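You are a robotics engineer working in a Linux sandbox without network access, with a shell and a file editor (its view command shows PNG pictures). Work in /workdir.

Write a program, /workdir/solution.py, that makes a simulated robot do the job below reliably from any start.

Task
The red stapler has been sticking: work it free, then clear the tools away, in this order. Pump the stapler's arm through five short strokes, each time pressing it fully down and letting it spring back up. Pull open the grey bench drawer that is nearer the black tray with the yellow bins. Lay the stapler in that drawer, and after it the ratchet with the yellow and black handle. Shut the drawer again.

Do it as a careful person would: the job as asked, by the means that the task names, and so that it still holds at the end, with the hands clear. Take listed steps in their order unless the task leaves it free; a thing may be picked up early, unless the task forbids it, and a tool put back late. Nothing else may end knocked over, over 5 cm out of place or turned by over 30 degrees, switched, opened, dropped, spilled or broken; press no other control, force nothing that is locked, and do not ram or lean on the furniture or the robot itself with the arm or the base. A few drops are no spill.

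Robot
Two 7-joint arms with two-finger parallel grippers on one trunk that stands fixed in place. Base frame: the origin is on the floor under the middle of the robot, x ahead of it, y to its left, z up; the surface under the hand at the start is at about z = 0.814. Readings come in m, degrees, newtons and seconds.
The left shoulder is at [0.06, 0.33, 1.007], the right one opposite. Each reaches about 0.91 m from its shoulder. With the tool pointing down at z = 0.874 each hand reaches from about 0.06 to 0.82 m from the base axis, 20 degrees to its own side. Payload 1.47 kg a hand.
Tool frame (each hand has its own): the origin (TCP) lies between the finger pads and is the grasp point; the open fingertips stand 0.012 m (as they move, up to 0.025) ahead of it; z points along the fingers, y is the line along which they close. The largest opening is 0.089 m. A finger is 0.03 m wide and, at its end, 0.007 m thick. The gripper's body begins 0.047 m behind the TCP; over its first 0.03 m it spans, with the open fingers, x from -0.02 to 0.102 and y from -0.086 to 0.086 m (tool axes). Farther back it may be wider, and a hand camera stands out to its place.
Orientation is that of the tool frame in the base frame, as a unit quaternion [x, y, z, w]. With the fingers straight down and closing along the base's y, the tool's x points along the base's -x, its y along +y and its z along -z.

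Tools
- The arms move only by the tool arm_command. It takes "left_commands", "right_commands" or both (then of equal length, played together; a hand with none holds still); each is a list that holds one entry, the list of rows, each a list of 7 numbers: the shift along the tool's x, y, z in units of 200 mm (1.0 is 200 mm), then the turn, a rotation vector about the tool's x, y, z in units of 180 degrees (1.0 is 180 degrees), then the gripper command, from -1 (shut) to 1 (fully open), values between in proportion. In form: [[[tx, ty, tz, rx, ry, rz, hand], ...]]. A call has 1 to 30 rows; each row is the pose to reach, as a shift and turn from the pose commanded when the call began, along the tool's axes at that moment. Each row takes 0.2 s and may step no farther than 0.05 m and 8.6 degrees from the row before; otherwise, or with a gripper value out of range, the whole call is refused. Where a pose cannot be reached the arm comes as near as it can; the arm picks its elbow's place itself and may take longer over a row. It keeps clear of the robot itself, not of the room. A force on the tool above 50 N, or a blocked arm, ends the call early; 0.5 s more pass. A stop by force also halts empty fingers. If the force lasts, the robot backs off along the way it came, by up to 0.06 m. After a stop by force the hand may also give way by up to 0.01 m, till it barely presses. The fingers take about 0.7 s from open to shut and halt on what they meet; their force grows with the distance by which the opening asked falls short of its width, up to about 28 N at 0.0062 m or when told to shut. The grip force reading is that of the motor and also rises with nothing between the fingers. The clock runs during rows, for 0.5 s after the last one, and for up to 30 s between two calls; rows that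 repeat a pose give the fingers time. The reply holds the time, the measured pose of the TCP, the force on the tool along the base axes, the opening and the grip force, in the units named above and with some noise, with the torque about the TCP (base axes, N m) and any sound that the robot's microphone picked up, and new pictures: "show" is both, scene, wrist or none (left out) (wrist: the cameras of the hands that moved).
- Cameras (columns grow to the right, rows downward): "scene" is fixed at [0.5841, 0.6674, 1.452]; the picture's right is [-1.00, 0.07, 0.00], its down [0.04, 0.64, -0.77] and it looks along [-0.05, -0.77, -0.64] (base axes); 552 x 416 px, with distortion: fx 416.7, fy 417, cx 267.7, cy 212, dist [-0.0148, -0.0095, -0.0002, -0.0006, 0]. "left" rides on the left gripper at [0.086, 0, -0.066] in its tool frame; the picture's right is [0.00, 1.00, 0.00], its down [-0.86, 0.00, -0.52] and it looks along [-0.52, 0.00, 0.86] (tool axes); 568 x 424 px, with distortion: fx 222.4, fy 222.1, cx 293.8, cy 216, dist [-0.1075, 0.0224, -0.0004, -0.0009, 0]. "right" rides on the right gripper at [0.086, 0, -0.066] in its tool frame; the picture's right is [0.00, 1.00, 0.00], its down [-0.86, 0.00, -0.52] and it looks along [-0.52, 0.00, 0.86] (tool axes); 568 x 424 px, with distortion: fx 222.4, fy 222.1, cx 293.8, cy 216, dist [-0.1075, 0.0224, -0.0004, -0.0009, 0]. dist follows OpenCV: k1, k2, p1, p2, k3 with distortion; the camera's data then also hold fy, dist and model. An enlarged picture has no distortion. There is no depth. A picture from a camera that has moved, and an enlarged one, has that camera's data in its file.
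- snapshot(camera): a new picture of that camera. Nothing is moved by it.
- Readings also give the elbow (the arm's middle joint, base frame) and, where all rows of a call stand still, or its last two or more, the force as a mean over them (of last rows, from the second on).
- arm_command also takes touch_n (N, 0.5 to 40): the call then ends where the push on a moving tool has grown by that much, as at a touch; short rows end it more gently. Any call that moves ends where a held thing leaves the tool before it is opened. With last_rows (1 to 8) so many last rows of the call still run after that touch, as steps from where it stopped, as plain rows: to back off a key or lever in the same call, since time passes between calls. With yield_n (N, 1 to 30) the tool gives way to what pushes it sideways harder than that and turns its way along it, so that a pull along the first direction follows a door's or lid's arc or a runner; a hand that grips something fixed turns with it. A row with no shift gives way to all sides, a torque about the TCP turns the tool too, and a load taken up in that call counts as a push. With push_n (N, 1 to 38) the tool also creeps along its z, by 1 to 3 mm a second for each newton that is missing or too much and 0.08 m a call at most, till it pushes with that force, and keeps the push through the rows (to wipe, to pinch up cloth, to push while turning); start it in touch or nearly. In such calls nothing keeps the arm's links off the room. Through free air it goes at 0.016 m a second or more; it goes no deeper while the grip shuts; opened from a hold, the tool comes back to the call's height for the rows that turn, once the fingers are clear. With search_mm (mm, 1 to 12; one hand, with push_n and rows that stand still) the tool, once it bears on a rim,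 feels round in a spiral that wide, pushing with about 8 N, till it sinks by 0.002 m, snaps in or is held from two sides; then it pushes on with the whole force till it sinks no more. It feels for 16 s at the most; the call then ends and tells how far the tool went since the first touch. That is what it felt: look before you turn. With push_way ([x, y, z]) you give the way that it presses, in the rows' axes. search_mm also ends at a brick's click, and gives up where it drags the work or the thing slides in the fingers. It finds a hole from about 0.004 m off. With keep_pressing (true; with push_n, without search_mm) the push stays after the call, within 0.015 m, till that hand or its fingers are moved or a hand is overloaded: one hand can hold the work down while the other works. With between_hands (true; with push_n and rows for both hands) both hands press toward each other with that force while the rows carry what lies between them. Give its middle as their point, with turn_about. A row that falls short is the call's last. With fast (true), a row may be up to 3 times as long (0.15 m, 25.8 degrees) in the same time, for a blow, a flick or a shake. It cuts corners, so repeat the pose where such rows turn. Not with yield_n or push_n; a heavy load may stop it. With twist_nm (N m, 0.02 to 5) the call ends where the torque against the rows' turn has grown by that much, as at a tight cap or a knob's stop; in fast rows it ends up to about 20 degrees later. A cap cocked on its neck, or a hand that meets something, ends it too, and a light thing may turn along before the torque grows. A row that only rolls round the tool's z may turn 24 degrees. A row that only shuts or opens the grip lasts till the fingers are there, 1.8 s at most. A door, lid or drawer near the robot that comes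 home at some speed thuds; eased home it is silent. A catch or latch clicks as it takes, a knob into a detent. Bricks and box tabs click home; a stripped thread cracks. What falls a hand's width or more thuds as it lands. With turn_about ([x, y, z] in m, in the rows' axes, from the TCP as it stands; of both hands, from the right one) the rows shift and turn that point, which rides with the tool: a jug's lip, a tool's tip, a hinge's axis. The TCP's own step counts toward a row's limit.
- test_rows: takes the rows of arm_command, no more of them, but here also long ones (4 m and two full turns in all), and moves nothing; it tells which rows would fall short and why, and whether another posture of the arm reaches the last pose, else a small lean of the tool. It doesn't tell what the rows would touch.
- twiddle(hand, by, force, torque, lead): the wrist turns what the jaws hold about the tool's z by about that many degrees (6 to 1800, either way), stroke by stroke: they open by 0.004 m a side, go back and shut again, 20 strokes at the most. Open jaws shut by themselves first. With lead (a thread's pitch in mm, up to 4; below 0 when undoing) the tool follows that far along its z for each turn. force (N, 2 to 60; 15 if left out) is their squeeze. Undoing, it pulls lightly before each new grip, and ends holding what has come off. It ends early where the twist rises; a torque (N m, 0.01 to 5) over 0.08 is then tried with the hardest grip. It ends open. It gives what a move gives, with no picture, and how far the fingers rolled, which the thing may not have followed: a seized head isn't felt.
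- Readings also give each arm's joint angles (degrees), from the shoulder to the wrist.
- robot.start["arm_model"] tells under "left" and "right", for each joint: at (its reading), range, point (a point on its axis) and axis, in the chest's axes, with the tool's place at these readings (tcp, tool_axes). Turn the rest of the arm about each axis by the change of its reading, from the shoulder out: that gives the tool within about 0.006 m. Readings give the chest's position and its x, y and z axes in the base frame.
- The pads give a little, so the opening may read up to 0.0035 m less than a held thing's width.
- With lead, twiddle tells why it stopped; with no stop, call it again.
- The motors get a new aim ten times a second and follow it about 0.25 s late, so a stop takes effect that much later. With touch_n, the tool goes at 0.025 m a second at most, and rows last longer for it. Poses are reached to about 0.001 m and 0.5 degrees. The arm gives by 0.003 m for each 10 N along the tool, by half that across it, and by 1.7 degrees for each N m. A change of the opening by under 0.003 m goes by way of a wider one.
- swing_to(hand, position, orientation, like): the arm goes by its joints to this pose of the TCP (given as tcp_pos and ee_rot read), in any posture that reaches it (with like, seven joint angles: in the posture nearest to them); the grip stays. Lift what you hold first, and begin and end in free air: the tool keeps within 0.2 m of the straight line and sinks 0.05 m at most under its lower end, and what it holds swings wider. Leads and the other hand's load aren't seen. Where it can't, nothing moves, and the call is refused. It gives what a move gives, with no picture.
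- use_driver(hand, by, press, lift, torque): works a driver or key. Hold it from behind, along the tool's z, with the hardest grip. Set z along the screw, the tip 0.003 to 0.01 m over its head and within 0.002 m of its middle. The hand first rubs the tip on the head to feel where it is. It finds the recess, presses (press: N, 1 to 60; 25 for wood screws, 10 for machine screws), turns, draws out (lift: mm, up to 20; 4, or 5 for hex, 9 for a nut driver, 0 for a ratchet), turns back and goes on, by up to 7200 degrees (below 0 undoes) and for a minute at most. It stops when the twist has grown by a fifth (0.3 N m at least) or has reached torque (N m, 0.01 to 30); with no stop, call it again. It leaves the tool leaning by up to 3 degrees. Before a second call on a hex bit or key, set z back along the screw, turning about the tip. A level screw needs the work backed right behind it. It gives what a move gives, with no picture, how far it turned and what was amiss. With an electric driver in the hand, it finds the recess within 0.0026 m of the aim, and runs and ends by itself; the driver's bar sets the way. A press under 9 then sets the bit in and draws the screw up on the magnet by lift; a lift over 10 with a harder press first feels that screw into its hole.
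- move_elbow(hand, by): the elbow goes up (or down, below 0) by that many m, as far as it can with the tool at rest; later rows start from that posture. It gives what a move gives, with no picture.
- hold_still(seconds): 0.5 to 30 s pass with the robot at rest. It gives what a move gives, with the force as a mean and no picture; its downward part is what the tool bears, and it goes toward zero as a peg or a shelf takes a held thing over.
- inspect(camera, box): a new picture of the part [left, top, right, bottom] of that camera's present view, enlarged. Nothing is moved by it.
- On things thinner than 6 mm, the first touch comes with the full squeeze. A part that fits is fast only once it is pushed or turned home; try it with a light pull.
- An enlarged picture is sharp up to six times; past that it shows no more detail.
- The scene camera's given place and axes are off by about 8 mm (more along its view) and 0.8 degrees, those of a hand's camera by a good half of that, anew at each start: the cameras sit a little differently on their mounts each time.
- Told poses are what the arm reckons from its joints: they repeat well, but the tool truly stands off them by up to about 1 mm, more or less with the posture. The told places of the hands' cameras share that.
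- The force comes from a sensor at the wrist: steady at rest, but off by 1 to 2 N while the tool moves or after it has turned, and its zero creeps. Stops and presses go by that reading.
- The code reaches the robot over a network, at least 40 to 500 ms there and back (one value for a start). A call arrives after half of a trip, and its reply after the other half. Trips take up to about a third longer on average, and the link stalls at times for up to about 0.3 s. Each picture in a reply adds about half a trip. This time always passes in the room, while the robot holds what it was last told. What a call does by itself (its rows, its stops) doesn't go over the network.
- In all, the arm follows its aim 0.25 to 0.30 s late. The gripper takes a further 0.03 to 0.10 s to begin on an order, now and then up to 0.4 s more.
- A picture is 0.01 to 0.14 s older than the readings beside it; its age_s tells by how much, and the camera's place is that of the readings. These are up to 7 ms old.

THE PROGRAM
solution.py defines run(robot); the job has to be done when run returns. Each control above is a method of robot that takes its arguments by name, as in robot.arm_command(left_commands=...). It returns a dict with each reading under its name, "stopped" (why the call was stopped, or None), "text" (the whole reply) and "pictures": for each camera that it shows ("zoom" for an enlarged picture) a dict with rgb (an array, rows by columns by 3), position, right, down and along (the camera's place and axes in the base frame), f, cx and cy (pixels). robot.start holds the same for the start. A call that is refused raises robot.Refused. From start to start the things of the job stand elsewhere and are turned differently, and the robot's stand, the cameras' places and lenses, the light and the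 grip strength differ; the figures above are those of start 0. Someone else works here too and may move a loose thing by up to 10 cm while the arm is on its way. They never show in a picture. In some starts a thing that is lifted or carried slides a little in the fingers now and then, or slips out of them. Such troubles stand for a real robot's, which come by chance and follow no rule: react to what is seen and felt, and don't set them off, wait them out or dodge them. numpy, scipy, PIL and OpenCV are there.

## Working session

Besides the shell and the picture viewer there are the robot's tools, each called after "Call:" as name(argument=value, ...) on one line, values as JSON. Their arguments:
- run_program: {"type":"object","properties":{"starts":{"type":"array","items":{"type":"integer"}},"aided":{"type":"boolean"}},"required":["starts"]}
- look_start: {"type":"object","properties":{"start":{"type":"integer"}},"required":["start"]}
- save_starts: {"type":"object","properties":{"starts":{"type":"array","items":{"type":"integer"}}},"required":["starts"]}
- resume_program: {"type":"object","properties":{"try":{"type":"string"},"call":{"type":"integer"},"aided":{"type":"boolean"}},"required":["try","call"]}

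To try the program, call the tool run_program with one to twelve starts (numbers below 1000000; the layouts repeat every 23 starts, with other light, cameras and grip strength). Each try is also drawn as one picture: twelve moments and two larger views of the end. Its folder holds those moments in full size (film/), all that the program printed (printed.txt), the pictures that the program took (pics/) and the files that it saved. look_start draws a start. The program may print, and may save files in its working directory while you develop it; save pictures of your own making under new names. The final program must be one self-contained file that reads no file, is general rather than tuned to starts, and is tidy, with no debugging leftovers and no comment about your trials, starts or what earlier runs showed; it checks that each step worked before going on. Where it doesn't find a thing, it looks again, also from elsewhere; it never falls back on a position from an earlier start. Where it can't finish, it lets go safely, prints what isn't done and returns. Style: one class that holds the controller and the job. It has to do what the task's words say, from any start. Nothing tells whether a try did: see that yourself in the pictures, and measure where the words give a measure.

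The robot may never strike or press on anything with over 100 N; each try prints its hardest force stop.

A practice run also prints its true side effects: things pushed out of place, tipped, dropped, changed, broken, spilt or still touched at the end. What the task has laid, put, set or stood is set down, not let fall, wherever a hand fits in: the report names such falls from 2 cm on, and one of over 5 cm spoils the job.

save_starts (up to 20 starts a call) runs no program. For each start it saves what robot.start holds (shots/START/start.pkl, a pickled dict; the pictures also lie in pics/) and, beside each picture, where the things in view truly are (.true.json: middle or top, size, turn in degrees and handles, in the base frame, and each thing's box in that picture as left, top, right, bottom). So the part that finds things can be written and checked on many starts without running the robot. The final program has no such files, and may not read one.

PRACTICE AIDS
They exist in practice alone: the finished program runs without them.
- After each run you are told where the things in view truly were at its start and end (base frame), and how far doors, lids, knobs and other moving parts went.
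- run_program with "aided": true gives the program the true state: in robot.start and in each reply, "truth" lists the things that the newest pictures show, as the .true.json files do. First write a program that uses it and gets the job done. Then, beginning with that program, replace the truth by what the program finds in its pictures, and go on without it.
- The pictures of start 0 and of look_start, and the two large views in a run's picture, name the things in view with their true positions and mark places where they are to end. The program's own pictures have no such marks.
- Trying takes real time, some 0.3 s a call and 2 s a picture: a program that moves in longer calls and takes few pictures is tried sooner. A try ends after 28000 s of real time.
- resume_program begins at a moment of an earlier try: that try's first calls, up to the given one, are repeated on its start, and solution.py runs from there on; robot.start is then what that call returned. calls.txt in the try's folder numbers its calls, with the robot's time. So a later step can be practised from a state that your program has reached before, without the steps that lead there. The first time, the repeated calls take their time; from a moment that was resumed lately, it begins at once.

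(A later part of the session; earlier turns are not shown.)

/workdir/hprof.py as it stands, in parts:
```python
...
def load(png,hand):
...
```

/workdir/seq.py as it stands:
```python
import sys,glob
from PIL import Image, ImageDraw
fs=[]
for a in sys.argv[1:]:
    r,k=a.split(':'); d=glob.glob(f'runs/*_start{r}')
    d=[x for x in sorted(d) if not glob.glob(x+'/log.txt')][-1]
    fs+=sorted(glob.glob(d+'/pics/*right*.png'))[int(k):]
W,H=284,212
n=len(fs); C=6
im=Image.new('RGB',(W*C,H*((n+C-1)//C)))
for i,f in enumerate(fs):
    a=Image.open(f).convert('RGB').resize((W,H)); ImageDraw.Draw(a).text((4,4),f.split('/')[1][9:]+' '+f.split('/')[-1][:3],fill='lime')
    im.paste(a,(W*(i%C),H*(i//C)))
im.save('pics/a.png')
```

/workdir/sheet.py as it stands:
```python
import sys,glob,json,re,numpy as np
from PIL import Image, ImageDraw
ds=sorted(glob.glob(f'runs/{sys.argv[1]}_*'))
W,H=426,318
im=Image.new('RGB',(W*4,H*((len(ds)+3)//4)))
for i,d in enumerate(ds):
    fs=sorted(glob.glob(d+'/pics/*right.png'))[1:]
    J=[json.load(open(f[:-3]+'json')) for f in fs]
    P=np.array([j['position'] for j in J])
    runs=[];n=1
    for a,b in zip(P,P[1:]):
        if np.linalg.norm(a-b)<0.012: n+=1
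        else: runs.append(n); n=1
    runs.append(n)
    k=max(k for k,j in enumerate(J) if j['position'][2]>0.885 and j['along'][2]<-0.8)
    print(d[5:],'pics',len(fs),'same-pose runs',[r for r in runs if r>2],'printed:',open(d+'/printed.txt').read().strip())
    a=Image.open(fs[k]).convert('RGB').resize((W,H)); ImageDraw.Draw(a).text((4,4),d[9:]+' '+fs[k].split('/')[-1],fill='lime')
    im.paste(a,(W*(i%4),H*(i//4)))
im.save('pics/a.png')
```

View /workdir/pics/a.png

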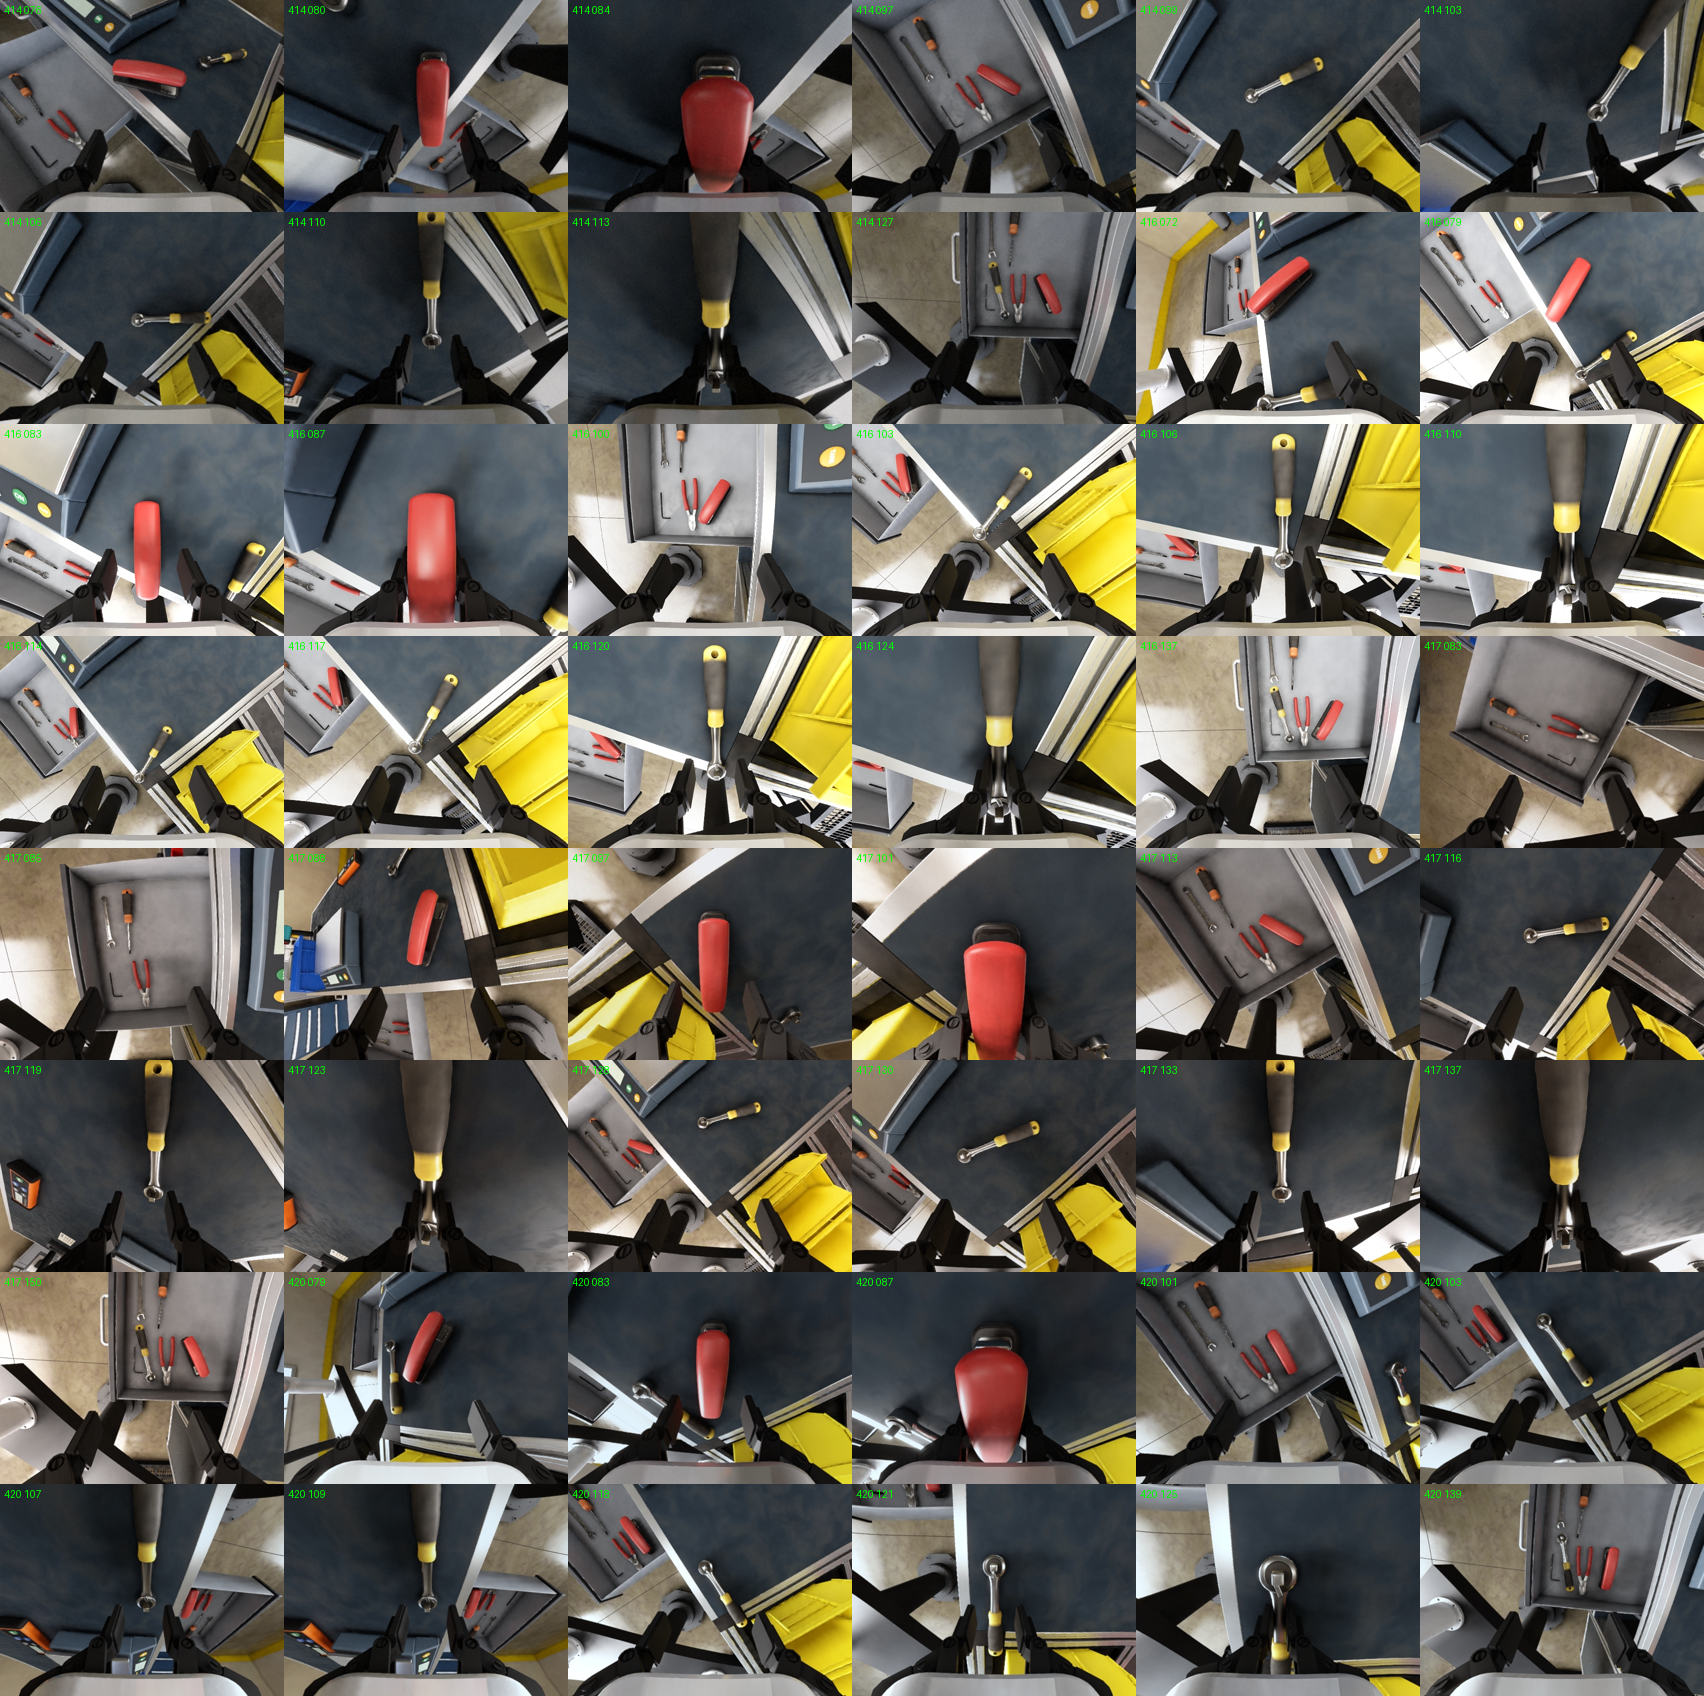

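Call:
run_program(starts=[423,424,425,426,427,428,429,430,431,432,433,434])

```text
start 423: the program ran to its end; ended at 249 s after 130 calls; force stops 0; side effects: none; picture: runs/048_start423/film.png
truly, at the start (base frame, m): stapler arm middle [0.605, -0.173, 0.867], turned to -0.0 degrees (shut 0.0, open 9.0); right bench drawer middle [0.875, 0.018, 0.679], slid to 0.0 (shut 0.0, open 0.36); stapler middle [0.605, -0.172, 0.842], turned -64.0 degrees; ratchet middle [0.723, -0.414, 0.842], turned -56.0 degrees; parts bin middle [0.497, -0.45, 0.877], turned -135.0 degrees; parts bin middle [0.378, -0.568, 0.877], turned -134.0 degrees; tare key middle [0.758, 0.02, 0.869], slid to -0.0 (shut 0.0, open 0.002)
truly, at the end (base frame, m): stapler arm middle [0.878, -0.128, 0.69], turned to -0.0 degrees (shut 0.0, open 9.0); right bench drawer middle [0.875, 0.018, 0.679], slid to -0.0 (shut 0.0, open 0.36); parts bin middle [0.378, -0.568, 0.877], turned -134.0 degrees; parts bin middle [0.497, -0.45, 0.877], turned -135.0 degrees
truly, parts that move: stapler arm turns from 0 (shut) to 9 (open) degrees: -0 at the start, -0 to 9 on the way, -0 at the end; right bench drawer slides from 0 (shut) to 360 (open) mm: 0 at the start, 0 to 345.6 on the way, -0 at the end; tare key slides from 0 (shut) to 2 (open) mm: -0 at the start, -0 to -0 on the way, -0 at the end; scale power key slides from 0 (shut) to 2 (open) mm: -0 at the start, -0 to -0 on the way, -0 at the end

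start 424: the program ran to its end; ended at 356 s after 148 calls; force stops 0; side effects: none; picture: runs/048_start424/film.png
truly, at the start (base frame, m): stapler arm middle [0.836, -0.107, 0.867], turned to -0.0 degrees (shut 0.0, open 9.0); right bench drawer middle [0.706, 0.181, 0.679], slid to 0.0 (shut 0.0, open 0.36); stapler middle [0.835, -0.108, 0.842], turned 40.0 degrees; ratchet middle [0.695, -0.261, 0.842], turned -34.0 degrees; scale power key middle [0.622, 0.14, 0.869], slid to -0.0 (shut 0.0, open 0.002); tare key middle [0.622, 0.1, 0.869], slid to -0.0 (shut 0.0, open 0.002)
truly, at the end (base frame, m): stapler arm middle [0.677, 0.219, 0.696], turned to -0.0 degrees (shut 0.0, open 9.0); right bench drawer middle [0.706, 0.181, 0.679], slid to 0.0 (shut 0.0, open 0.36); stapler middle [0.681, 0.224, 0.672], turned -47.0 degrees; ratchet middle [0.649, 0.08, 0.665], turned -75.0 degrees; nut middle [0.63, 0.623, 0.844], turned 25.0 degrees; bolt middle [0.658, 0.457, 0.839], turned 66.0 degrees; nut middle [0.664, 0.604, 0.844], turned -90.0 degrees; nut middle [0.658, 0.632, 0.844], turned 2.0 degrees; nut middle [0.652, 0.665, 0.844], turned -21.0 degrees; steel parts dish middle [0.66, 0.635, 0.847], turned -90.0 degrees; bolt middle [0.684, 0.507, 0.839], turned -176.0 degrees
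truly, parts that move: stapler arm turns from 0 (shut) to 9 (open) degrees: -0 at the start, -0 to 9 on the way, -0 at the end; right bench drawer slides from 0 (shut) to 360 (open) mm: 0 at the start, 0 to 220.8 on the way, 0 at the end; scale power key slides from 0 (shut) to 2 (open) mm: -0 at the start, -0 to -0 on the way, -0 at the end; tare key slides from 0 (shut) to 2 (open) mm: -0 at the start, -0 to -0 on the way, -0 at the end; remote power key slides from 0 (shut) to 2 (open) mm: -0 at the start, -0 to -0 on the way, -0 at the end; down key slides from 0 (shut) to 2 (open) mm: -0 at the start, -0 to -0 on the way, -0 at the end; lift key slides from 0 (shut) to 2 (open) mm: -0 at the start, -0 to -0 on the way, -0 at the end; come key slides from 0 (shut) to 2 (open) mm: -0 at the start, -0 to -0 on the way, -0 at the end

start 425: the program ran to its end; ended at 254 s after 127 calls; force stops 0; side effects: none; picture: runs/048_start425/film.png
truly, at the start (base frame, m): stapler arm middle [0.821, -0.157, 0.867], turned to -0.0 degrees (shut 0.0, open 9.0); right bench drawer middle [0.945, 0.018, 0.679], slid to 0.0 (shut 0.0, open 0.36); stapler middle [0.822, -0.158, 0.842], turned 154.0 degrees; ratchet middle [0.71, -0.293, 0.842], turned 162.0 degrees; parts bin middle [0.568, -0.45, 0.877], turned -135.0 degrees
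truly, at the end (base frame, m): stapler arm middle [0.947, -0.124, 0.69], turned to -0.0 degrees (shut 0.0, open 9.0); right bench drawer middle [0.945, 0.018, 0.679], slid to -0.0 (shut 0.0, open 0.36); ratchet middle [0.83, -0.008, 0.665], turned -120.0 degrees; parts bin middle [0.449, -0.568, 0.877], turned -134.0 degrees; parts bin middle [0.568, -0.45, 0.877], turned -135.0 degrees
truly, parts that move: stapler arm turns from 0 (shut) to 9 (open) degrees: -0 at the start, -0 to 9 on the way, -0 at the end; right bench drawer slides from 0 (shut) to 360 (open) mm: 0 at the start, 0 to 347.9 on the way, -0 at the end; tare key slides from 0 (shut) to 2 (open) mm: -0 at the start, -0 to -0 on the way, -0 at the end; scale power key slides from 0 (shut) to 2 (open) mm: -0 at the start, -0 to -0 on the way, -0 at the end; remote power key slides from 0 (shut) to 2 (open) mm: -0 at the start, -0 to -0 on the way, -0 at the end; down key slides from 0 (shut) to 2 (open) mm: -0 at the start, -0 to -0 on the way, -0 at the end; lift key slides from 0 (shut) to 2 (open) mm: -0 at the start, -0 to -0 on the way, -0 at the end; come key slides from 0 (shut) to 2 (open) mm: -0 at the start, -0 to -0 on the way, -0 at the end

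start 426: the program ran to its end; ended at 250 s after 114 calls; force stops 0; side effects: none; picture: runs/048_start426/film.png
truly, at the start (base frame, m): stapler arm middle [0.847, -0.164, 0.867], turned to -0.0 degrees (shut 0.0, open 9.0); right bench drawer middle [0.945, 0.018, 0.679], slid to 0.0 (shut 0.0, open 0.36); stapler middle [0.848, -0.165, 0.842], turned 151.0 degrees; ratchet middle [0.633, -0.201, 0.842], turned 29.0 degrees; parts bin middle [0.568, -0.45, 0.877], turned -135.0 degrees
truly, at the end (base frame, m): stapler arm middle [0.961, -0.11, 0.69], turned to -0.0 degrees (shut 0.0, open 9.0); right bench drawer middle [0.945, 0.018, 0.679], slid to -0.0 (shut 0.0, open 0.36); parts bin middle [0.449, -0.568, 0.877], turned -134.0 degrees; parts bin middle [0.568, -0.45, 0.877], turned -135.0 degrees
truly, parts that move: stapler arm turns from 0 (shut) to 9 (open) degrees: -0 at the start, -0 to 9 on the way, -0 at the end; right bench drawer slides from 0 (shut) to 360 (open) mm: 0 at the start, 0 to 345.6 on the way, -0 at the end; tare key slides from 0 (shut) to 2 (open) mm: -0 at the start, -0 to -0 on the way, -0 at the end; scale power key slides from 0 (shut) to 2 (open) mm: -0 at the start, -0 to -0 on the way, -0 at the end; remote power key slides from 0 (shut) to 2 (open) mm: -0 at the start, -0 to -0 on the way, -0 at the end; down key slides from 0 (shut) to 2 (open) mm: -0 at the start, -0 to -0 on the way, -0 at the end; lift key slides from 0 (shut) to 2 (open) mm: -0 at the start, -0 to -0 on the way, -0 at the end; come key slides from 0 (shut) to 2 (open) mm: -0 at the start, -0 to -0 on the way, -0 at the end

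start 427: the program ran to its end; ended at 279 s after 127 calls; force stops 0; side effects: none; picture: runs/048_start427/film.png
truly, at the start (base frame, m): stapler arm middle [0.735, -0.428, 0.867], turned to -0.0 degrees (shut 0.0, open 9.0); right bench drawer middle [0.627, -0.23, 0.679], slid to 0.0 (shut 0.0, open 0.36); stapler middle [0.736, -0.428, 0.842], turned -158.0 degrees; ratchet middle [0.721, -0.71, 0.842], turned 86.0 degrees; scale power key middle [0.539, -0.2, 0.869], slid to -0.0 (shut 0.0, open 0.002); tare key middle [0.511, -0.228, 0.869], slid to -0.0 (shut 0.0, open 0.002); parts bin middle [0.25, -0.698, 0.877], turned -135.0 degrees; parts scale middle [0.665, -0.219, 0.863], turned -135.0 degrees; bolt stock bin middle [0.835, -0.036, 0.889], turned 45.0 degrees
truly, at the end (base frame, m): stapler arm middle [0.536, -0.224, 0.69], turned to -0.0 degrees (shut 0.0, open 9.0); right bench drawer middle [0.627, -0.23, 0.679], slid to -0.0 (shut 0.0, open 0.36); ratchet middle [0.646, -0.272, 0.67], turned 91.0 degrees; parts bin middle [0.25, -0.698, 0.877], turned -135.0 degrees; tare key middle [0.511, -0.228, 0.869], slid to -0.0 (shut 0.0, open 0.002); parts bin middle [0.131, -0.815, 0.877], turned -134.0 degrees
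truly, parts that move: stapler arm turns from 0 (shut) to 9 (open) degrees: -0 at the start, -0 to 9 on the way, -0 at the end; right bench drawer slides from 0 (shut) to 360 (open) mm: 0 at the start, 0 to 225.2 on the way, -0 at the end; scale power key slides from 0 (shut) to 2 (open) mm: -0 at the start, -0 to -0 on the way, -0 at the end; tare key slides from 0 (shut) to 2 (open) mm: -0 at the start, -0 to -0 on the way, -0 at the end; down key slides from 0 (shut) to 2 (open) mm: -0 at the start, -0 to -0 on the way, -0 at the end; come key slides from 0 (shut) to 2 (open) mm: -0 at the start, -0 to -0 on the way, -0 at the end; remote power key slides from 0 (shut) to 2 (open) mm: -0 at the start, -0 to -0 on the way, -0 at the end; lift key slides from 0 (shut) to 2 (open) mm: -0 at the start, -0 to -0 on the way, -0 at the end

start 428: the program ran to its end; ended at 265 s after 122 calls; force stops 0; side effects: none; picture: runs/048_start428/film.png
truly, at the start (base frame, m): stapler arm middle [0.782, -0.193, 0.867], turned to -0.0 degrees (shut 0.0, open 9.0); right bench drawer middle [0.945, 0.018, 0.679], slid to 0.0 (shut 0.0, open 0.36); stapler middle [0.784, -0.194, 0.842], turned 145.0 degrees; ratchet middle [0.709, -0.387, 0.842], turned 146.0 degrees; parts bin middle [0.568, -0.45, 0.877], turned -135.0 degrees
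truly, at the end (base frame, m): stapler arm middle [0.938, -0.117, 0.69], turned to -0.0 degrees (shut 0.0, open 9.0); right bench drawer middle [0.945, 0.018, 0.679], slid to -0.0 (shut 0.0, open 0.36); parts bin middle [0.449, -0.568, 0.877], turned -134.0 degrees; parts bin middle [0.568, -0.45, 0.877], turned -135.0 degrees
truly, parts that move: stapler arm turns from 0 (shut) to 9 (open) degrees: -0 at the start, -0 to 9 on the way, -0 at the end; right bench drawer slides from 0 (shut) to 360 (open) mm: 0 at the start, 0 to 346.5 on the way, -0 at the end; tare key slides from 0 (shut) to 2 (open) mm: -0 at the start, -0 to -0 on the way, -0 at the end; scale power key slides from 0 (shut) to 2 (open) mm: -0 at the start, -0 to -0 on the way, -0 at the end; remote power key slides from 0 (shut) to 2 (open) mm: -0 at the start, -0 to -0 on the way, -0 at the end; down key slides from 0 (shut) to 2 (open) mm: -0 at the start, -0 to -0 on the way, -0 at the end; lift key slides from 0 (shut) to 2 (open) mm: -0 at the start, -0 to -0 on the way, -0 at the end; come key slides from 0 (shut) to 2 (open) mm: -0 at the start, -0 to -0 on the way, -0 at the end

start 429: the program ran to its end; ended at 230 s after 117 calls; force stops 0; side effects: none; picture: runs/048_start429/film.png
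truly, at the start (base frame, m): stapler arm middle [0.556, -0.288, 0.867], turned to -0.0 degrees (shut 0.0, open 9.0); right bench drawer middle [0.875, -0.053, 0.679], slid to 0.0 (shut 0.0, open 0.36); stapler middle [0.555, -0.289, 0.842], turned 52.0 degrees; ratchet middle [0.698, -0.388, 0.842], turned 70.0 degrees
truly, at the end (base frame, m): stapler arm middle [0.879, -0.197, 0.69], turned to -0.0 degrees (shut 0.0, open 9.0); right bench drawer middle [0.875, -0.053, 0.679], slid to 0.0 (shut 0.0, open 0.36); parts bin middle [0.378, -0.638, 0.877], turned -134.0 degrees; parts bin middle [0.497, -0.521, 0.877], turned -135.0 degrees
truly, parts that move: stapler arm turns from 0 (shut) to 9 (open) degrees: -0 at the start, -0 to 9 on the way, -0 at the end; right bench drawer slides from 0 (shut) to 360 (open) mm: 0 at the start, 0 to 347.6 on the way, 0 at the end; tare key slides from 0 (shut) to 2 (open) mm: -0 at the start, -0 to -0 on the way, -0 at the end; remote power key slides from 0 (shut) to 2 (open) mm: -0 at the start, -0 to -0 on the way, -0 at the end; scale power key slides from 0 (shut) to 2 (open) mm: -0 at the start, -0 to -0 on the way, -0 at the end; down key slides from 0 (shut) to 2 (open) mm: -0 at the start, -0 to -0 on the way, -0 at the end; lift key slides from 0 (shut) to 2 (open) mm: -0 at the start, -0 to -0 on the way, -0 at the end; come key slides from 0 (shut) to 2 (open) mm: -0 at the start, -0 to -0 on the way, -0 at the end

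start 430: the program ran to its end; ended at 228 s after 115 calls; force stops 0; side effects: none; picture: runs/048_start430/film.png
truly, at the start (base frame, m): stapler arm middle [0.579, -0.184, 0.867], turned to -0.0 degrees (shut 0.0, open 9.0); right bench drawer middle [0.91, -0.018, 0.679], slid to 0.0 (shut 0.0, open 0.36); stapler middle [0.58, -0.184, 0.842], turned -153.0 degrees; ratchet middle [0.689, -0.374, 0.842], turned 70.0 degrees; parts bin middle [0.533, -0.486, 0.877], turned -135.0 degrees; tare key middle [0.794, -0.016, 0.869], slid to -0.0 (shut 0.0, open 0.002)
truly, at the end (base frame, m): stapler arm middle [0.898, -0.148, 0.69], turned to -0.0 degrees (shut 0.0, open 9.0); right bench drawer middle [0.91, -0.018, 0.679], slid to 0.0 (shut 0.0, open 0.36); parts bin middle [0.413, -0.603, 0.877], turned -134.0 degrees; parts bin middle [0.533, -0.486, 0.877], turned -135.0 degrees
truly, parts that move: stapler arm turns from 0 (shut) to 9 (open) degrees: -0 at the start, -0 to 9 on the way, -0 at the end; right bench drawer slides from 0 (shut) to 360 (open) mm: 0 at the start, 0 to 348.2 on the way, 0 at the end; tare key slides from 0 (shut) to 2 (open) mm: -0 at the start, -0 to -0 on the way, -0 at the end; scale power key slides from 0 (shut) to 2 (open) mm: -0 at the start, -0 to -0 on the way, -0 at the end; down key slides from 0 (shut) to 2 (open) mm: -0 at the start, -0 to -0 on the way, -0 at the end

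start 431: the program ran to its end; ended at 222 s after 115 calls; force stops 0; side effects: none; picture: runs/048_start431/film.png
truly, at the start (base frame, m): stapler arm middle [0.557, -0.132, 0.867], turned to -0.0 degrees (shut 0.0, open 9.0); right bench drawer middle [0.875, 0.018, 0.679], slid to 0.0 (shut 0.0, open 0.36); stapler middle [0.557, -0.134, 0.842], turned 62.0 degrees; ratchet middle [0.681, -0.3, 0.842], turned 57.0 degrees; parts bin middle [0.497, -0.45, 0.877], turned -135.0 degrees; tare key middle [0.758, 0.02, 0.869], slid to -0.0 (shut 0.0, open 0.002); parts bin middle [0.378, -0.568, 0.877], turned -134.0 degrees
truly, at the end (base frame, m): stapler arm middle [0.876, -0.124, 0.69], turned to -0.0 degrees (shut 0.0, open 9.0); right bench drawer middle [0.875, 0.018, 0.679], slid to 0.0 (shut 0.0, open 0.36); ratchet middle [0.765, -0.007, 0.665], turned 60.0 degrees; parts bin middle [0.378, -0.568, 0.877], turned -134.0 degrees; parts bin middle [0.497, -0.45, 0.877], turned -135.0 degrees
truly, parts that move: stapler arm turns from 0 (shut) to 9 (open) degrees: -0 at the start, -0 to 9 on the way, -0 at the end; right bench drawer slides from 0 (shut) to 360 (open) mm: 0 at the start, 0 to 344 on the way, 0 at the end; tare key slides from 0 (shut) to 2 (open) mm: -0 at the start, -0 to -0 on the way, -0 at the end; remote power key slides from 0 (shut) to 2 (open) mm: -0 at the start, -0 to -0 on the way, -0 at the end; down key slides from 0 (shut) to 2 (open) mm: -0 at the start, -0 to -0 on the way, -0 at the end; scale power key slides from 0 (shut) to 2 (open) mm: -0 at the start, -0 to -0 on the way, -0 at the end; lift key slides from 0 (shut) to 2 (open) mm: -0 at the start, -0 to -0 on the way, -0 at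 the end; come key slides from 0 (shut) to 2 (open) mm: -0 at the start, -0 to -0 on the way, -0 at the end

start 432: the program ran to its end; ended at 260 s after 120 calls; force stops 0; side effects: none; picture: runs/048_start432/film.png
truly, at the start (base frame, m): stapler arm middle [0.721, -0.077, 0.867], turned to -0.0 degrees (shut 0.0, open 9.0); right bench drawer middle [0.875, 0.018, 0.679], slid to 0.0 (shut 0.0, open 0.36); stapler middle [0.72, -0.076, 0.842], turned -52.0 degrees; ratchet middle [0.692, -0.37, 0.842], turned 53.0 degrees; parts bin middle [0.497, -0.45, 0.877], turned -135.0 degrees
truly, at the end (base frame, m): right bench drawer middle [0.875, 0.018, 0.679], slid to 0.0 (shut 0.0, open 0.36); parts bin middle [0.378, -0.568, 0.877], turned -134.0 degrees; parts bin middle [0.497, -0.45, 0.877], turned -135.0 degrees
truly, parts that move: stapler arm turns from 0 (shut) to 9 (open) degrees: -0 at the start, -0 to 9 on the way, -0 at the end; right bench drawer slides from 0 (shut) to 360 (open) mm: 0 at the start, 0 to 343.2 on the way, 0 at the end; tare key slides from 0 (shut) to 2 (open) mm: -0 at the start, -0 to -0 on the way, -0 at the end; scale power key slides from 0 (shut) to 2 (open) mm: -0 at the start, -0 to -0 on the way, -0 at the end; down key slides from 0 (shut) to 2 (open) mm: -0 at the start, -0 to -0 on the way, -0 at the end; remote power key slides from 0 (shut) to 2 (open) mm: -0 at the start, -0 to -0 on the way, -0 at the end; come key slides from 0 (shut) to 2 (open) mm: -0 at the start, -0 to -0 on the way, -0 at the end; lift key slides from 0 (shut) to 2 (open) mm: -0 at the start, -0 to -0 on the way, -0 at the end

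start 433: the program ran to its end; ended at 261 s after 138 calls; force stops 0; side effects: none; picture: runs/048_start433/film.png
truly, at the start (base frame, m): stapler arm middle [0.633, -0.143, 0.867], turned to -0.0 degrees (shut 0.0, open 9.0); right bench drawer middle [0.839, -0.018, 0.679], slid to 0.0 (shut 0.0, open 0.36); stapler middle [0.633, -0.142, 0.842], turned -102.0 degrees; ratchet middle [0.562, -0.299, 0.842], turned -68.0 degrees; parts bin middle [0.462, -0.486, 0.877], turned -135.0 degrees
truly, at the end (base frame, m): right bench drawer middle [0.839, -0.018, 0.679], slid to -0.0 (shut 0.0, open 0.36); parts bin middle [0.343, -0.603, 0.877], turned -134.0 degrees; parts bin middle [0.462, -0.486, 0.877], turned -135.0 degrees
truly, parts that move: stapler arm turns from 0 (shut) to 9 (open) degrees: -0 at the start, -0 to 9 on the way, -0 at the end; right bench drawer slides from 0 (shut) to 360 (open) mm: 0 at the start, 0 to 348.3 on the way, -0 at the end; tare key slides from 0 (shut) to 2 (open) mm: -0 at the start, -0 to -0 on the way, -0 at the end; scale power key slides from 0 (shut) to 2 (open) mm: -0 at the start, -0 to -0 on the way, -0 at the end; remote power key slides from 0 (shut) to 2 (open) mm: -0 at the start, -0 to -0 on the way, -0 at the end; down key slides from 0 (shut) to 2 (open) mm: -0 at the start, -0 to -0 on the way, -0 at the end

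start 434: the program ran to its end; ended at 306 s after 160 calls; force stops 0; side effects: none; picture: runs/048_start434/film.png
truly, at the start (base frame, m): stapler arm middle [0.882, -0.09, 0.867], turned to -0.0 degrees (shut 0.0, open 9.0); right bench drawer middle [0.706, 0.081, 0.679], slid to 0.0 (shut 0.0, open 0.36); stapler middle [0.883, -0.09, 0.842], turned 171.0 degrees; ratchet middle [0.805, -0.188, 0.842], turned -10.0 degrees; scale power key middle [0.622, 0.04, 0.869], slid to -0.0 (shut 0.0, open 0.002); tare key middle [0.622, 0.0, 0.869], slid to -0.0 (shut 0.0, open 0.002)
truly, at the end (base frame, m): stapler arm middle [0.647, -0.04, 0.69], turned to -0.0 degrees (shut 0.0, open 9.0); right bench drawer middle [0.706, 0.081, 0.679], slid to -0.0 (shut 0.0, open 0.36); stapler middle [0.647, -0.038, 0.665], turned -78.0 degrees; nut middle [0.63, 0.523, 0.844], turned 25.0 degrees; print key middle [0.655, 0.655, 0.901], slid to -0.0 (shut 0.0, open 0.002); nut middle [0.652, 0.565, 0.844], turned -21.0 degrees; nut middle [0.658, 0.532, 0.844], turned 2.0 degrees; steel parts dish middle [0.66, 0.535, 0.847], turned -90.0 degrees; printer power key middle [0.655, 0.735, 0.901], slid to -0.0 (shut 0.0, open 0.002); nut middle [0.69, 0.546, 0.844], turned -44.0 degrees
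truly, parts that move: stapler arm turns from 0 (shut) to 9 (open) degrees: -0 at the start, -0 to 9 on the way, -0 at the end; right bench drawer slides from 0 (shut) to 360 (open) mm: 0 at the start, 0 to 213 on the way, -0 at the end; scale power key slides from 0 (shut) to 2 (open) mm: -0 at the start, -0 to -0 on the way, -0 at the end; tare key slides from 0 (shut) to 2 (open) mm: -0 at the start, -0 to -0 on the way, -0 at the end; print key slides from 0 (shut) to 2 (open) mm: -0 at the start, -0 to -0 on the way, -0 at the end; printer power key slides from 0 (shut) to 2 (open) mm: -0 at the start, -0 to -0 on the way, -0 at the end; remote power key slides from 0 (shut) to 2 (open) mm: -0 at the start, -0 to -0 on the way, -0 at the end; down key slides from 0 (shut) to 2 (open) mm: -0 at the start, -0 to -0 on the way, -0 at the end
```

```bash
cd /workdir && cat > holds.py <<'E'
import sys,glob,json,numpy as np
for d in sorted(glob.glob(f'runs/{sys.argv[1]}_start*')):
    out=[]
    for k,js in enumerate(sorted(glob.glob(d+'/pics/*_right.json'))):
        v=json.load(open(js)); A=np.column_stack([v['right'],v['down'],v['along']]); C=np.column_stack([[0,1,0],[-0.857,0,-0.515],[-0.515,0,0.857]])
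        p=np.array(v['position'])-A@C.T@[0.086,0,-0.066]
        if 0.82<p[2]<0.875 or p[2]<0.71: out.append((k,js.split('/')[-1][:3],p.round(3).tolist()))
    print(d[5:],len(out),out if len(out)!=2 else '')
E
python3 holds.py 046 | cut -c1-20 | tr '\n' ';'; echo; python3 holds.py 047 | cut -c1-20| tr '\n' ';'; echo; python3 holds.py 048; python3 sheet.py 048
```

```text
046_start400 2 ;046_start401 2 ;046_start402 3 [(16,;046_start403 2 ;046_start404 2 ;046_start405 2 ;046_start406 2 ;046_start407 2 ;046_start408 2 ;046_start409 2 ;046_start410 2 ;046_start411 2 ;
047_start412 2 ;047_start413 2 ;047_start414 2 ;047_start415 2 ;047_start416 3 [(17,;047_start417 3 [(18,;047_start418 2 ;047_start419 2 ;047_start420 2 ;047_start421 2 ;047_start422 2 ;
048_start423 3 [(16, '084', [0.608, -0.178, 0.855]), (20, '111', [0.744, -0.446, 0.854]), (24, '125', [0.684, -0.198, 0.854])]
048_start424 3 [(18, '093', [0.837, -0.108, 0.856]), (24, '126', [0.505, 0.197, 0.683]), (28, '148', [0.72, -0.281, 0.857])]
048_start425 3 [(16, '083', [0.813, -0.154, 0.858]), (20, '099', [0.8, -0.118, 0.86]), (24, '121', [0.674, -0.282, 0.855])]
048_start426 2 
048_start427 2 
048_start428 2 
048_start429 2 
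048_start430 2 
048_start431 2 
048_start432 2 
048_start433 2 
048_start434 3 [(23, '116', [0.75, -0.098, 0.859]), (27, '140', [0.833, -0.192, 0.857]), (32, '158', [0.729, -0.166, 0.853])]
048_start423 pics 25 same-pose runs [6] printed: 
048_start424 pics 31 same-pose runs [6] printed: 
048_start425 pics 25 same-pose runs [6] printed: 
048_start426 pics 21 same-pose runs [6] printed: 
048_start427 pics 28 same-pose runs [6] printed: 
048_start428 pics 23 same-pose runs [6] printed: 
048_start429 pics 21 same-pose runs [6] printed: 
048_start430 pics 21 same-pose runs [6] printed: 
048_start431 pics 21 same-pose runs [6] printed: 
048_start432 pics 23 same-pose runs [6] printed: 
048_start433 pics 26 same-pose runs [6] printed: 
048_start434 pics 35 same-pose runs [5] printed: 
```

View /workdir/pics/a.png

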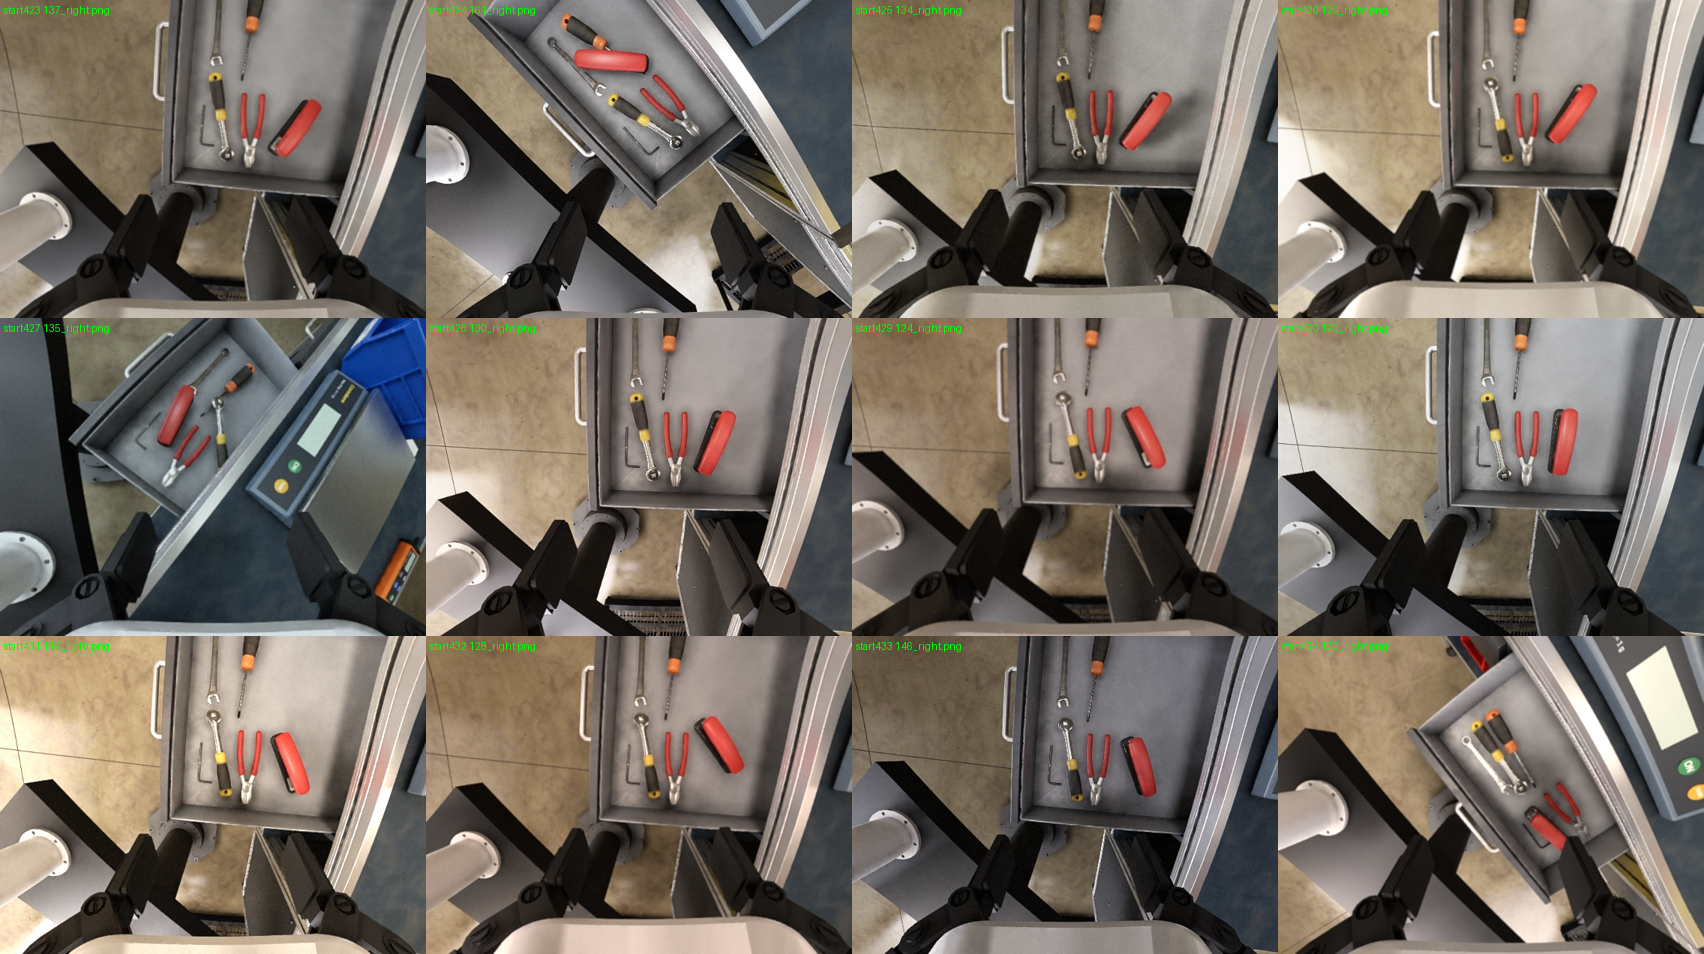

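```bash
cd /workdir && python3 seq.py 424:17 434:4 && sed -n 20,75p runs/048_start434/calls.txt | awk '{printf "%s:%s:%s ", $1,$2,substr($4,1,4)}'; echo; sed -n 72,112p runs/048_start424/calls.txt | awk '{printf "%s:%s:%s ", $1,$2,substr($4,1,4)}'
```

```text
20:40.3:arm_ 21:46.2:arm_ 22:48.1:arm_ 23:49.8:arm_ 24:54.7:arm_ 25:56.2:arm_ 26:56.3:snap 27:58.5:arm_ 28:61.6:arm_ 29:61.8:snap 30:63.8:arm_ 31:65.0:arm_ 32:66.4:arm_ 33:66.5:snap 34:68.6:arm_ 35:69.5:arm_ 36:70.8:arm_ 37:74.0:arm_ 38:75.7:arm_ 39:75.9:snap 40:78.1:arm_ 41:81.2:arm_ 42:81.4:snap 43:83.3:arm_ 44:84.5:arm_ 45:85.8:arm_ 46:85.9:snap 47:87.9:arm_ 48:89.1:arm_ 49:90.5:arm_ 50:90.6:snap 51:92.5:arm_ 52:93.7:arm_ 53:95.0:arm_ 54:95.1:snap 55:97.1:arm_ 56:98.2:arm_ 57:99.5:arm_ 58:99.7:snap 59:103.2:arm_ 60:104.7:arm_ 61:105.6:arm_ 62:107.3:arm_ 63:109.5:swin 64:111.3:arm_ 65:113.2:arm_ 66:114.5:arm_ 67:114.7:snap 68:115.7:arm_ 69:118.2:arm_ 70:119.8:arm_ 71:125.9:arm_ 72:127.6:arm_ 73:129.1:arm_ 74:130.4:arm_ 75:130.6:snap 
72:154.4:arm_ 73:156.5:arm_ 74:160.4:arm_ 75:162.9:arm_ 76:164.7:arm_ 77:166.7:arm_ 78:168.8:arm_ 79:170.4:arm_ 80:173.2:arm_ 81:177.8:arm_ 82:179.6:arm_ 83:180.0:snap 84:184.1:arm_ 85:188.8:arm_ 86:189.3:snap 87:194.8:arm_ 88:196.6:arm_ 89:197.0:snap 90:214.7:arm_ 91:220.0:arm_ 92:220.4:snap 93:222.8:arm_ 94:223.2:snap 95:228.0:arm_ 96:229.8:arm_ 97:230.2:snap 98:232.7:arm_ 99:234.4:arm_ 100:237.8:arm_ 101:240.9:arm_ 102:242.7:arm_ 103:244.3:arm_ 104:245.9:arm_ 105:247.4:arm_ 106:252.5:arm_ 107:254.2:arm_ 108:254.7:snap 109:259.8:arm_ 110:260.2:snap 111:262.6:arm_ 112:265.1:arm_ 
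```

View /workdir/pics/a.png

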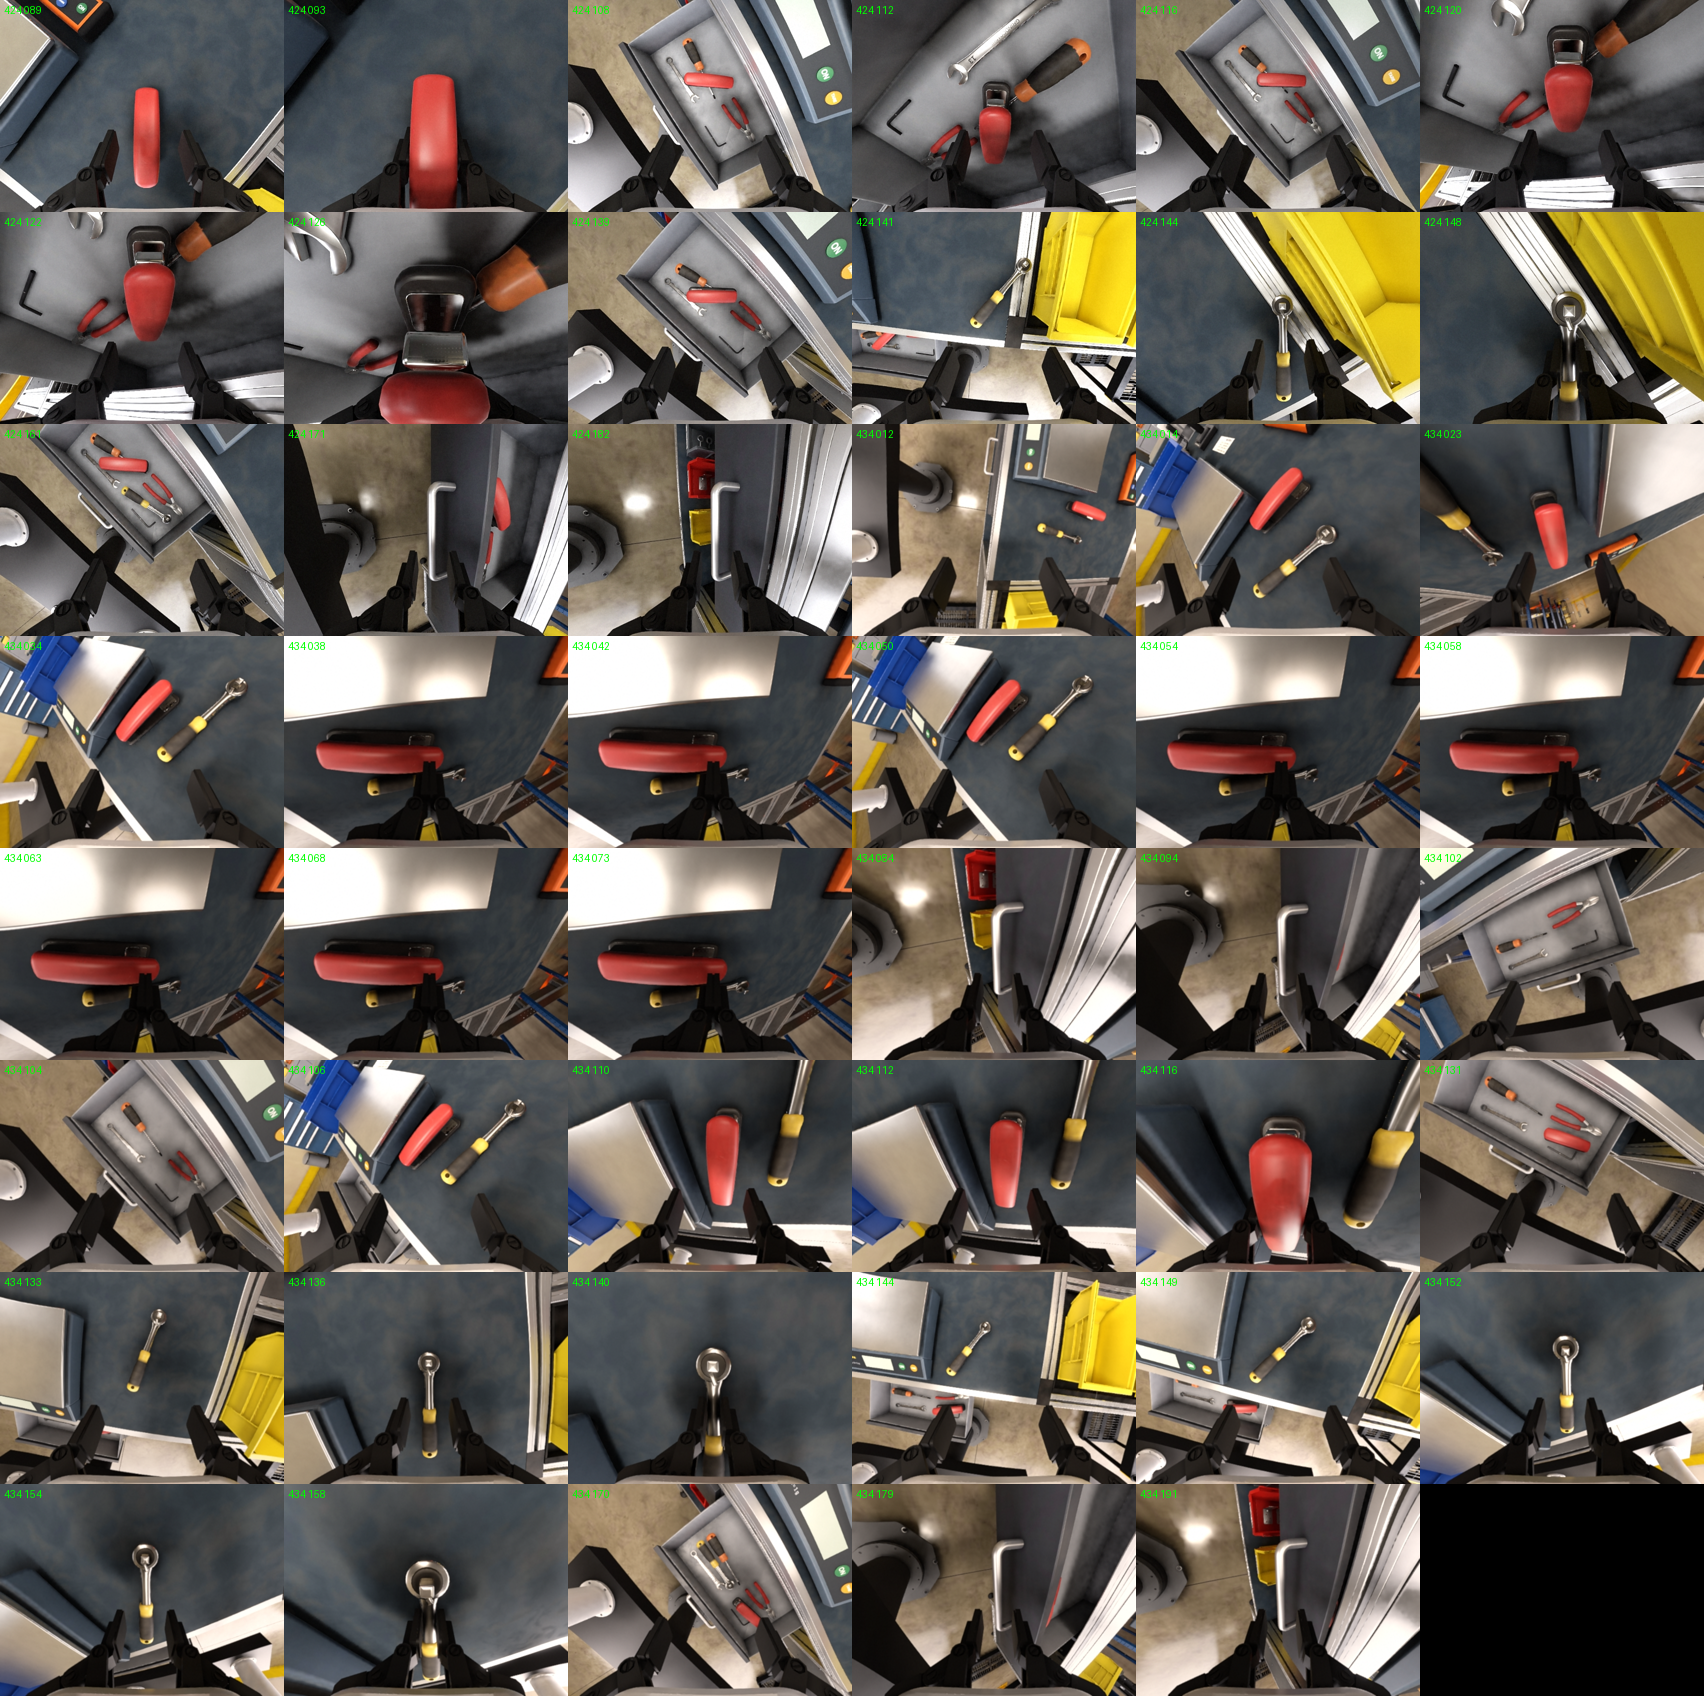

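```bash
cd /workdir && cmp solution.py sol_final_v7.py && cat > solution.py <<'E'
def run(robot):
    s = robot.start
    print(s["stopped"], "|", s["right_tcp_pos"], s["right_force"], s["right_grip_width"], s["right_gripper_force"], [l for l in s["text"].splitlines() if "sound" in l.lower() or "heard" in l.lower()])
E
```

```text
(no output)
```

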